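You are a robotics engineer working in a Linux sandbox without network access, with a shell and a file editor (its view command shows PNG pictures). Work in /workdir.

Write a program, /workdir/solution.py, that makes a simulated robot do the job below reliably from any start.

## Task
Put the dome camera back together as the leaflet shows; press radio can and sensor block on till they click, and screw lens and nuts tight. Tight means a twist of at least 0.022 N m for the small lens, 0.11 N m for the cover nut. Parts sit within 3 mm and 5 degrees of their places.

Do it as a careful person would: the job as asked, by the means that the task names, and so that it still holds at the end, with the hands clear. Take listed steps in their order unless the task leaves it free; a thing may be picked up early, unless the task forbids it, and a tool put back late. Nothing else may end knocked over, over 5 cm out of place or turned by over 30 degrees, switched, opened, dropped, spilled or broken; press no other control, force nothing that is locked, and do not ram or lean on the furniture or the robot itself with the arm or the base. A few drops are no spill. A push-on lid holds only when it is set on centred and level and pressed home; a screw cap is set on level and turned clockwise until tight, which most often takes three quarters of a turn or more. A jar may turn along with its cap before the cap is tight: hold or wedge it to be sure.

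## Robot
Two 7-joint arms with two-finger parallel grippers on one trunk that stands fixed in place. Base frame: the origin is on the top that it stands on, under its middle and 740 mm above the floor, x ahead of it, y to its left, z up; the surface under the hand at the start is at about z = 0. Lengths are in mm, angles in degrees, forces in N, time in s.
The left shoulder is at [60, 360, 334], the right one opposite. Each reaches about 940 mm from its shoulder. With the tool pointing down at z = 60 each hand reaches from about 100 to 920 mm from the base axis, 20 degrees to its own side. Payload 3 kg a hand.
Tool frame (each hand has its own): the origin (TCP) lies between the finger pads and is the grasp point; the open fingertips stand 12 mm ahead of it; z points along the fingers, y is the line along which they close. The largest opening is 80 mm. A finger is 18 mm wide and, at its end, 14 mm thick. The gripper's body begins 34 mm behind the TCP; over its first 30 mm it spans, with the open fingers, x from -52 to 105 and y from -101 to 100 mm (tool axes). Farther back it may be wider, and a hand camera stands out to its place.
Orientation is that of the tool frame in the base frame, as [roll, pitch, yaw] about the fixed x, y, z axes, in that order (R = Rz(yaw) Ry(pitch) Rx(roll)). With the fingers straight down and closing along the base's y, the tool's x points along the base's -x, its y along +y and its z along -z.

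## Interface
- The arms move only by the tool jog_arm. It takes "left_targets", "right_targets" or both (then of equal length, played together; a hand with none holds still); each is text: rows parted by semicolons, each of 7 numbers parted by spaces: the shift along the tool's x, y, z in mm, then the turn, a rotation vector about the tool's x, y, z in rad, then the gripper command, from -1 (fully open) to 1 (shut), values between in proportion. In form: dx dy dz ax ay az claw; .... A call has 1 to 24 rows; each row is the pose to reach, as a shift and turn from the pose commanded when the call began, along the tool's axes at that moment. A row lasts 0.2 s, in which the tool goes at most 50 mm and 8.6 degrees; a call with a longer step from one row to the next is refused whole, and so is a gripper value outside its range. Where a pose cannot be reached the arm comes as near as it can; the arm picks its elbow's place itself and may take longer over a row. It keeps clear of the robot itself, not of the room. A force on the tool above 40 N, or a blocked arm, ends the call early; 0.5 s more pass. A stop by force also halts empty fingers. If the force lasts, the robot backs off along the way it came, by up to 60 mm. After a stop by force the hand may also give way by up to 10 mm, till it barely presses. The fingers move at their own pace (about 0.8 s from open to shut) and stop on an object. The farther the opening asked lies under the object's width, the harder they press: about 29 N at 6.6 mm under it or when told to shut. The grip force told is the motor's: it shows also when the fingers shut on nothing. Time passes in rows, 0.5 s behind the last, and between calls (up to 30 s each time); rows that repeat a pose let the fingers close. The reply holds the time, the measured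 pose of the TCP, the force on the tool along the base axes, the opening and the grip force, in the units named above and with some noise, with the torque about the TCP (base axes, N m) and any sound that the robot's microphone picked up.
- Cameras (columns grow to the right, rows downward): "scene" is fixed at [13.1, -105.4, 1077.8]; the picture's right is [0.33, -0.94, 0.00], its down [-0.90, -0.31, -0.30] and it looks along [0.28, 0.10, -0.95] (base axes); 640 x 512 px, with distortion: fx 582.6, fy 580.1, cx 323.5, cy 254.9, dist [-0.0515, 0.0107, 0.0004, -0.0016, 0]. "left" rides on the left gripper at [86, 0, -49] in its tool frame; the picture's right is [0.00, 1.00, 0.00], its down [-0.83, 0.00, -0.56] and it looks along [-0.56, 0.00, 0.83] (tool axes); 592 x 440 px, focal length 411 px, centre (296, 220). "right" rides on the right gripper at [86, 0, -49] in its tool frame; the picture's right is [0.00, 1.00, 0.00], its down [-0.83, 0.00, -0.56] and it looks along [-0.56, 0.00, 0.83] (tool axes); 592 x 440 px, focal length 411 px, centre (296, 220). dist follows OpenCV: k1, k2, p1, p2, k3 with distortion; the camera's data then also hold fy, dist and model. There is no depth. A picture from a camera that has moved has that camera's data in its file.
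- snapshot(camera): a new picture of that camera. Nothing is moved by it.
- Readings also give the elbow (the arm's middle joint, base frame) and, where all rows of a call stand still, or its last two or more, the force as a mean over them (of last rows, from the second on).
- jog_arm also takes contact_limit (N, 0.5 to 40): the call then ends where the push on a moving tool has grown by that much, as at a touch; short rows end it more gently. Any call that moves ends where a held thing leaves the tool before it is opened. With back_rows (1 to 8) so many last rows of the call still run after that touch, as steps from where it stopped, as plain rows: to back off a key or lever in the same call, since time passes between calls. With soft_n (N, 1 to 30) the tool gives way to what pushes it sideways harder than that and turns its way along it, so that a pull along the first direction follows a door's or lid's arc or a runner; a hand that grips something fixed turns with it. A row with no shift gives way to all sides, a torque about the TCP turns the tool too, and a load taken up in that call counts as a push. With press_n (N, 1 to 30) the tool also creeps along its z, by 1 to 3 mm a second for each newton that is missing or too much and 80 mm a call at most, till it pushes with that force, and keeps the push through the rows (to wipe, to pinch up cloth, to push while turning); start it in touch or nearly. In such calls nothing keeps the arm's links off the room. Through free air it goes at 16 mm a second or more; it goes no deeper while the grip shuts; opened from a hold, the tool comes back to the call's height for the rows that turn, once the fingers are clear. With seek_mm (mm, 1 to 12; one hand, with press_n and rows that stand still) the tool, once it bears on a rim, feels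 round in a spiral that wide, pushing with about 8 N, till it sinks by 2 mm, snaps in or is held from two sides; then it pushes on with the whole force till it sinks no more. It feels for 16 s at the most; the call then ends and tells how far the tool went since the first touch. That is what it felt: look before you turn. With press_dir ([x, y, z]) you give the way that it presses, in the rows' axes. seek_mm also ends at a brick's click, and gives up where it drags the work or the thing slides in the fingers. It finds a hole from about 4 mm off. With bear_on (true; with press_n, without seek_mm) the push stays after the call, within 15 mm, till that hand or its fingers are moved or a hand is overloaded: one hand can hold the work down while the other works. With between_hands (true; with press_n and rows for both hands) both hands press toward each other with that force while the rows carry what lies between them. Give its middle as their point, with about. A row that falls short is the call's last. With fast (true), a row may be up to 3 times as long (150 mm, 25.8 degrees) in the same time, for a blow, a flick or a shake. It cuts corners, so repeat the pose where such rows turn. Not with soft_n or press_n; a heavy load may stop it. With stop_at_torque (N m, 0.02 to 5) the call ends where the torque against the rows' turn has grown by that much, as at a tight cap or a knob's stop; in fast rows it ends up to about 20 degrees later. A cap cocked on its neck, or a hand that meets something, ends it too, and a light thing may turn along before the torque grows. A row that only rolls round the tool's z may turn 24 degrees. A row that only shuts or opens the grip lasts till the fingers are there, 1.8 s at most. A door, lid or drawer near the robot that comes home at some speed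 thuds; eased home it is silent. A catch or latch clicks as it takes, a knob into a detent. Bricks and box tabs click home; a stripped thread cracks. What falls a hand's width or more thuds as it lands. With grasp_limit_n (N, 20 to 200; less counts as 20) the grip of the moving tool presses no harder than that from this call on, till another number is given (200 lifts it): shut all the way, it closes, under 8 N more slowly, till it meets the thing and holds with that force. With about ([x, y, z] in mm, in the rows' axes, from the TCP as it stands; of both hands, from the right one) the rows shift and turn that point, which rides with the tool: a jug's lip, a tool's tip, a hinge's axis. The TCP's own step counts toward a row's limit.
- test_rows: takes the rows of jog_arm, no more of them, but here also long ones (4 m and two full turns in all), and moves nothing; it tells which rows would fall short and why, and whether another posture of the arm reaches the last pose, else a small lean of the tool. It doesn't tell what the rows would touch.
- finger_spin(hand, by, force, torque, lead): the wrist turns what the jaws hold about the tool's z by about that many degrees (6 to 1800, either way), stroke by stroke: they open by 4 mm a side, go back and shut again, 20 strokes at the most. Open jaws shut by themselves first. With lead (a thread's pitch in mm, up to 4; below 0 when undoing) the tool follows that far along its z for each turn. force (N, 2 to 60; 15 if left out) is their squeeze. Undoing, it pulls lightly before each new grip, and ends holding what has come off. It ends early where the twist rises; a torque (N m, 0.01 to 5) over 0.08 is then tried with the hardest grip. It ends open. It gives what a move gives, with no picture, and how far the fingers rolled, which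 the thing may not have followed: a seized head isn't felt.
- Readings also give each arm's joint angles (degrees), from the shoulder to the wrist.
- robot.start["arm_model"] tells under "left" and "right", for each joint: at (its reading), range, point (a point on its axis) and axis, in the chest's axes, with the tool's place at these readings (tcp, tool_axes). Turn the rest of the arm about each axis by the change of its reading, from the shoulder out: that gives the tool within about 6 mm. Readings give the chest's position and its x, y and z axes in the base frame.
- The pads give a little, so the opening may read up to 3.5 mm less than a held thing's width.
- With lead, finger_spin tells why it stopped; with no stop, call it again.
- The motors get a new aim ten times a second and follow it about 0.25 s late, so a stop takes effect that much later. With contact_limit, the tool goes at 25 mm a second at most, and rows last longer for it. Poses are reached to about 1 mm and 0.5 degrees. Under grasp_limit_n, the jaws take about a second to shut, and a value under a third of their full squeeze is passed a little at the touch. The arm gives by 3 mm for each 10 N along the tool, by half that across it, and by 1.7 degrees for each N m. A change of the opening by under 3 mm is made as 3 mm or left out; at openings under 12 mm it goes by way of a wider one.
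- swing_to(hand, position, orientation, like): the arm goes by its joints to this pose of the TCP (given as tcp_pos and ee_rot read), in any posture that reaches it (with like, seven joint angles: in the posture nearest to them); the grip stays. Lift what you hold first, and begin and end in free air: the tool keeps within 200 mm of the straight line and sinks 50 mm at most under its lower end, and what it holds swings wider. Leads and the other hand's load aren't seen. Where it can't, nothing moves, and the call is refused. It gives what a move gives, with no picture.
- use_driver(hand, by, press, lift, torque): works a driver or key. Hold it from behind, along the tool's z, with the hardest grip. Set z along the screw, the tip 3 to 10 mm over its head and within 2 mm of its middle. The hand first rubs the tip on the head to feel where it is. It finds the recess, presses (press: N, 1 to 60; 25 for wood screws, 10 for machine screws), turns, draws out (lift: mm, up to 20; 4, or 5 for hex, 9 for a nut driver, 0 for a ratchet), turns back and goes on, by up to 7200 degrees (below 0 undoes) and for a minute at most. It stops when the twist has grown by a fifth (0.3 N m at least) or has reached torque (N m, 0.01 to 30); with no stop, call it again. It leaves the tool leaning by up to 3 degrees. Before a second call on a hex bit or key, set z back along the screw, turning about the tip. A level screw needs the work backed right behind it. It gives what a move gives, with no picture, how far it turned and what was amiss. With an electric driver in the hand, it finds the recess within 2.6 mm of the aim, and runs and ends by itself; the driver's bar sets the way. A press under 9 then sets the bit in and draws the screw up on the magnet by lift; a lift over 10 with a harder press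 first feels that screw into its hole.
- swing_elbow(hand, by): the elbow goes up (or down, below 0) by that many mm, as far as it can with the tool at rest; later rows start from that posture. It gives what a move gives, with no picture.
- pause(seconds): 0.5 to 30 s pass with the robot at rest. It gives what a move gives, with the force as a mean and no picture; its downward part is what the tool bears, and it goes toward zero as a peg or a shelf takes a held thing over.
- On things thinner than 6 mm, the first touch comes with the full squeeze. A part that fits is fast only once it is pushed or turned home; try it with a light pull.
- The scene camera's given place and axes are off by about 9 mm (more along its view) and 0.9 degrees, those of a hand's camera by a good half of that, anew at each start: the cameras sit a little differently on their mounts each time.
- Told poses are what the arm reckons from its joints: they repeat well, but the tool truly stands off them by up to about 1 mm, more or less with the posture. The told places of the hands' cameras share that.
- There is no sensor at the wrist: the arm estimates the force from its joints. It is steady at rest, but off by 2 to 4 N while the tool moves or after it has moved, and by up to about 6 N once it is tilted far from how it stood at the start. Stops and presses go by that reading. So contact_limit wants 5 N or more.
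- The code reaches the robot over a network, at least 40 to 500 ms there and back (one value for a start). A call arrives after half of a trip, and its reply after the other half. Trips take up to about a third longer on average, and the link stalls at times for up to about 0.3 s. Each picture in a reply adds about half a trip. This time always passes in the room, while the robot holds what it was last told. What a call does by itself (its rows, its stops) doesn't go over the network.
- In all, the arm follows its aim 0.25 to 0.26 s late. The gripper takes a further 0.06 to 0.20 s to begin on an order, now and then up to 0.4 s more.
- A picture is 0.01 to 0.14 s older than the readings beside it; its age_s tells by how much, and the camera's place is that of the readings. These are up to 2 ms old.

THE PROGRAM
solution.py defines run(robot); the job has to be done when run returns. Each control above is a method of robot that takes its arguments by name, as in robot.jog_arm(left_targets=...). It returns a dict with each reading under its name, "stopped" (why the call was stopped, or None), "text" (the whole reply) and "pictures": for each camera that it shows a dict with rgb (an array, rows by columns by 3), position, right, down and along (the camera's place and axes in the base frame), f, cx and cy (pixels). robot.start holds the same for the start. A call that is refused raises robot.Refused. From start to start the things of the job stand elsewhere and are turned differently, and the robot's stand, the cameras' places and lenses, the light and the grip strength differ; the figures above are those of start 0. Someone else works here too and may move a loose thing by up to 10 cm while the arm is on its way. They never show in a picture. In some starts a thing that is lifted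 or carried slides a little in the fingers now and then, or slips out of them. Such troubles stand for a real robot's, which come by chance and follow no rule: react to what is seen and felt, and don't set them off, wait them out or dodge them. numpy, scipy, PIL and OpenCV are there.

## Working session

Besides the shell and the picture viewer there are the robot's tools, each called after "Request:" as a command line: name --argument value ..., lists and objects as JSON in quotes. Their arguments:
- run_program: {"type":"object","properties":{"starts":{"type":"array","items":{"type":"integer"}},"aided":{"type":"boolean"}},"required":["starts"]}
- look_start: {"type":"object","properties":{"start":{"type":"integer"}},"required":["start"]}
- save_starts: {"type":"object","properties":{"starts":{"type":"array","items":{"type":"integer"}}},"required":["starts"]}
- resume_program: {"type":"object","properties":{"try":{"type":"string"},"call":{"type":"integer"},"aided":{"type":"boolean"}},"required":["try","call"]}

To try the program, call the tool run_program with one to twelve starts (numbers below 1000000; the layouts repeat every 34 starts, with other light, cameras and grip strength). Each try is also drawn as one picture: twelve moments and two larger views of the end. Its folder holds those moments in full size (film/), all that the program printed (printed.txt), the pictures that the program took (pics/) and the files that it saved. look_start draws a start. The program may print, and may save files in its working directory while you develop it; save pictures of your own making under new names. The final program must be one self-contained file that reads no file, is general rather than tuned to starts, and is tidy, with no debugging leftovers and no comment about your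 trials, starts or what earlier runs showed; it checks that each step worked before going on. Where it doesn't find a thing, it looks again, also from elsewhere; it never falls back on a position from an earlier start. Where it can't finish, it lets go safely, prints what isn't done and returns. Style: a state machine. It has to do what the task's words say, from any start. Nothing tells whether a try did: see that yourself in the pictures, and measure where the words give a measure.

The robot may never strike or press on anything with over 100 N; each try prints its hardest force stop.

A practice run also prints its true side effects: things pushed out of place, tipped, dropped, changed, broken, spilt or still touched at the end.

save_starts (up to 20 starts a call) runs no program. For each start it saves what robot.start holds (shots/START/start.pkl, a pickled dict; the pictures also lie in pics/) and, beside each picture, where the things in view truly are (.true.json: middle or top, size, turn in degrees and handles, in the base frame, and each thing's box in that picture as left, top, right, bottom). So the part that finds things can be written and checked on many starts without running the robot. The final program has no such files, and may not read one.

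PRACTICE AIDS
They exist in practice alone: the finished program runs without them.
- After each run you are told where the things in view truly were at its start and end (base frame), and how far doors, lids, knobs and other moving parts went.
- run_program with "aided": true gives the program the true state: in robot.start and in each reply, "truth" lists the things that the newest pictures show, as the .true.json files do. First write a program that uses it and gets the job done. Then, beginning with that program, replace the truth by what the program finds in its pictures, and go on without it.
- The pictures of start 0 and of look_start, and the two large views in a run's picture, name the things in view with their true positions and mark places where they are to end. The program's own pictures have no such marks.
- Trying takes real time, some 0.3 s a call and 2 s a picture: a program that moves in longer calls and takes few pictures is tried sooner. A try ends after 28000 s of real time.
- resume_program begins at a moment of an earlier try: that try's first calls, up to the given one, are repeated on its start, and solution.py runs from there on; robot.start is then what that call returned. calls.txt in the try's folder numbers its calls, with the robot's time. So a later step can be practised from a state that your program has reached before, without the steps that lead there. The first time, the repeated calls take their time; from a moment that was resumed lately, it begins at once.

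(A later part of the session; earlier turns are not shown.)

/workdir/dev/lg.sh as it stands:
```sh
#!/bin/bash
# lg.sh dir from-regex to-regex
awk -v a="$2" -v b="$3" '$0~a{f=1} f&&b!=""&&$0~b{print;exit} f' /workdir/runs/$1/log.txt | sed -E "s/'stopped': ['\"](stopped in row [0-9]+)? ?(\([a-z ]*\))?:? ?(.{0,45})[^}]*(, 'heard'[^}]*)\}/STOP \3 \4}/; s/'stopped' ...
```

```bash
cd /workdir/runs; grep -h -i "above 40\|force on the tool \(was\|rose\|reached\|exceed\)\|hardest" 018_*/log.txt 018_*/calls.txt 018_*/printed.txt | cut -c1-330 | head; grep -ho "'stopped': .\{0,90\}" 018_*/log.txt | sed -E 's/row [0-9]+//; s/(left|right) hand//; s/[0-9.]+/N/g' | sort | uniq -c | sort -rn | head -20; cd ../dev; ./lg.sh 018_start4 'PICK .desiccant block. real 410' 'RECOVER'; ./lg.sh 018_start22 'SCREW .cover nut' 'VERIFY' | tail -12;  ./lg.sh 018_start22 'ALIGN .cover nut' 'SCREW'
```

```text
     TEXT right joints allow a turn about the tool's z of: [120.0, -310.0] | the right tool went since the first touch: [1.2, -1.6, -0.1] | stops so far: 1, the hardest at 40 N | stopped in row 2 (right hand): it sank and bears again, or is held from two sides; the commanded pose is now the measured one
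     TEXT stops so far: 1, the hardest at 40 N | fingers rolled: 23.0 | strokes: 2 | stopped: the twist at the wrist rose to the torque asked for
     TEXT stops so far: 1, the hardest at 40 N | fingers rolled: 2.0 | strokes: 2 | stopped: the twist at the wrist rose to the torque asked for
     TEXT left joints allow a turn about the tool's z of: [260.0, -150.0] | the left tool went since the first touch: [2.8, -1.5, -0.4] | stops so far: 1, the hardest at 40 N | stopped in row 2 (left hand): it sank and bears again, or is held from two sides; the commanded pose is now the measured one
     TEXT stops so far: 1, the hardest at 40 N | fingers rolled: 42.0 | strokes: 2 | stopped: the twist at the wrist rose to the torque asked for
     TEXT stops so far: 1, the hardest at 40 N | fingers rolled: 2.0 | strokes: 2 | stopped: the twist at the wrist rose to the torque asked for
     28 'stopped': "stopped in  (): the force on the tool changed by as much as was asked; the 
     28 'stopped': "stopped in  (): the force on the tool changed by as much as was asked; the
      6 'stopped': 'stopped in  (): it sank and bears again, or is held from two sides; the com
      4 'stopped': 'the twist at the wrist rose to the torque asked for', 'fingers rolled': N, 'strokes': N
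      4 'stopped': 'the twist at the wrist rose to the torque asked for', 'fingers rolled': N, 'strokes': 
      4 'stopped': 'stopped in  (): it sank and bears again, or is held from two sides; the co
      4 'stopped': "stopped in  (): the force on the tool changed by as much as was asked; th
      2 'stopped': 'the twist at the wrist rose to the torque asked for', 'head pan, tilt': [-N, N], 'f
      1 'stopped': 'stopped in  (): the held thing left the tool; the commanded pose is now the
      1 'stopped': 'stopped in  (): the held thing left the tool; the commanded pose is now th
      1 'stopped': 'stopped in  (): the force on the tool passed its limit at N N (the readin
      1 'stopped': 'stopped (): the held thing left the tool; the commanded pose is now the measured
PICK [desiccant block] real 410
  #131 272.5 jog_a l  p[439.    1.6  92.2] F[-1.1, -1.1, -0.3] g28.3/0.1 
  #132 274.0 jog_a l  p[440.    0.8  51.3] F[-0.4, 0.3, -0.5] g28.3/0.1 
  #133 275.9 jog_a l {cl: 6.0} p[439.    1.9  32.8] F[-0.5, -0.2, 2.3] g28.1/0.1 
  #134 277.2 jog_a l {cl: 6.0} p[439.    1.9  32.8] F[0.4, -1.0, -1.0] g28.3/0.0 {STOP the force on the tool changed by as much as w}
  SETBACK the fingers met something beside the desiccant block
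RECOVER [desiccant block] real 424
  #630 1069.8 jog_a l {'grasp_limit_n': 200} p[365.6 -56.9  75.2] F[1.4, 1.1, -1.1] g25.2/0.0 
  #631 1071.1 jog_a l  p[365.8 -56.2  75.2] F[0.4, 1.1, -0.2] g25.2/0.0 
  #632 1086.3 finge l {'by': 90, 'force': 60, 'torque': 0.16, 'lead': 0.8} p[364.4 -56.6  74.8] F[0.1, 0.3, -0.4] g30.4/0.0 {STOP the twist at the wrist rose to the torque ask}
     TEXT stops so far: 1, the hardest at 40 N | fingers rolled: 42.0 | strokes: 2 | stopped: the twist at the wrist rose to the torque asked for
  #633 1098.7 finge l {'by': 90, 'force': 60, 'torque': 0.16, 'lead': 0.8} p[364.2 -56.6  74.6] F[-0.3, 1.0, -0.6] g29.2/0.0 {STOP the twist at the wrist rose to the torque ask}
     TEXT stops so far: 1, the hardest at 40 N | fingers rolled: 2.0 | strokes: 2 | stopped: the twist at the wrist rose to the torque asked for
RELEASE [cover nut] real 2250
  #634 1099.6 jog_a l  p[364.2 -56.6  74.6] F[-0.3, 0.8, -0.6] g29.2/0.0 
  #635 1100.9 jog_a l  p[364.1 -56.6  86.7] F[1.0, 0.2, -0.8] g29.2/0.1 
  #636 1101.7 jog_a l  p[363.6 -56.8 113.9] F[1.7, -0.3, -0.4] g29.2/0.0 
  #637 1103.0 jog_a l  p[363.8 -56.9 113.8] F[1.6, -0.4, -0.4] g80.0/0.1 
VERIFY [cover nut] real 2253
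ALIGN [cover nut] real 1893
  #606 989.5 jog_a l  p[361.8 -55.6  94.9] F[0.5, 1.1, -1.2] g18.4/34.0 
  PIC v094
   held True d [-0.   -0.17 -0.47] sup 0.77 n81
   sight dome cover True d [-0.17 -0.43] 0.0 sup 0.60 n474
  #609 992.2 jog_a l  p[363.2 -55.8  89.2] F[0.7, 0.6, -2.3] g18.4/34.0 
  #611 994.4 jog_a l  p[363.8 -55.2  85.9] F[0.6, 0.3, -0.7] g18.4/34.2 
INSERT [cover nut] real 1907
  #613 997.3 jog_a l {cl: 6.0} p[362.9 -56.2  82.3] F[0.2, 0.4, -0.4] g18.4/33.6 {STOP the force on the tool changed by as much as w}
  PIC v095
   held True d [-0.    0.01 -0.08] sup 0.57 n80
   sink False height 10.4
  #616 1006.5 jog_a l {'press_n': 8, 'seek_mm': 3} p[365.9 -57.4  76.8] F[1.3, -2.7, -1.6] g18.4/34.0 {STOP it sank and bears again, or is held from two }
     TEXT left joints allow a turn about the tool's z of: [260.0, -150.0] | the left tool went since the first touch: [2.8, -1.5, -0.4] | stops so far: 1, the hardest at 40 N | stopped in row 2 (left hand): it 
  #617 1007.4 jog_a l {cl: 6.0} p[365.9 -57.3  76.8] F[2.4, -3.7, 0.3] g18.4/33.9 
   sink True height 4.9
SCREW [cover nut] real 1971
```

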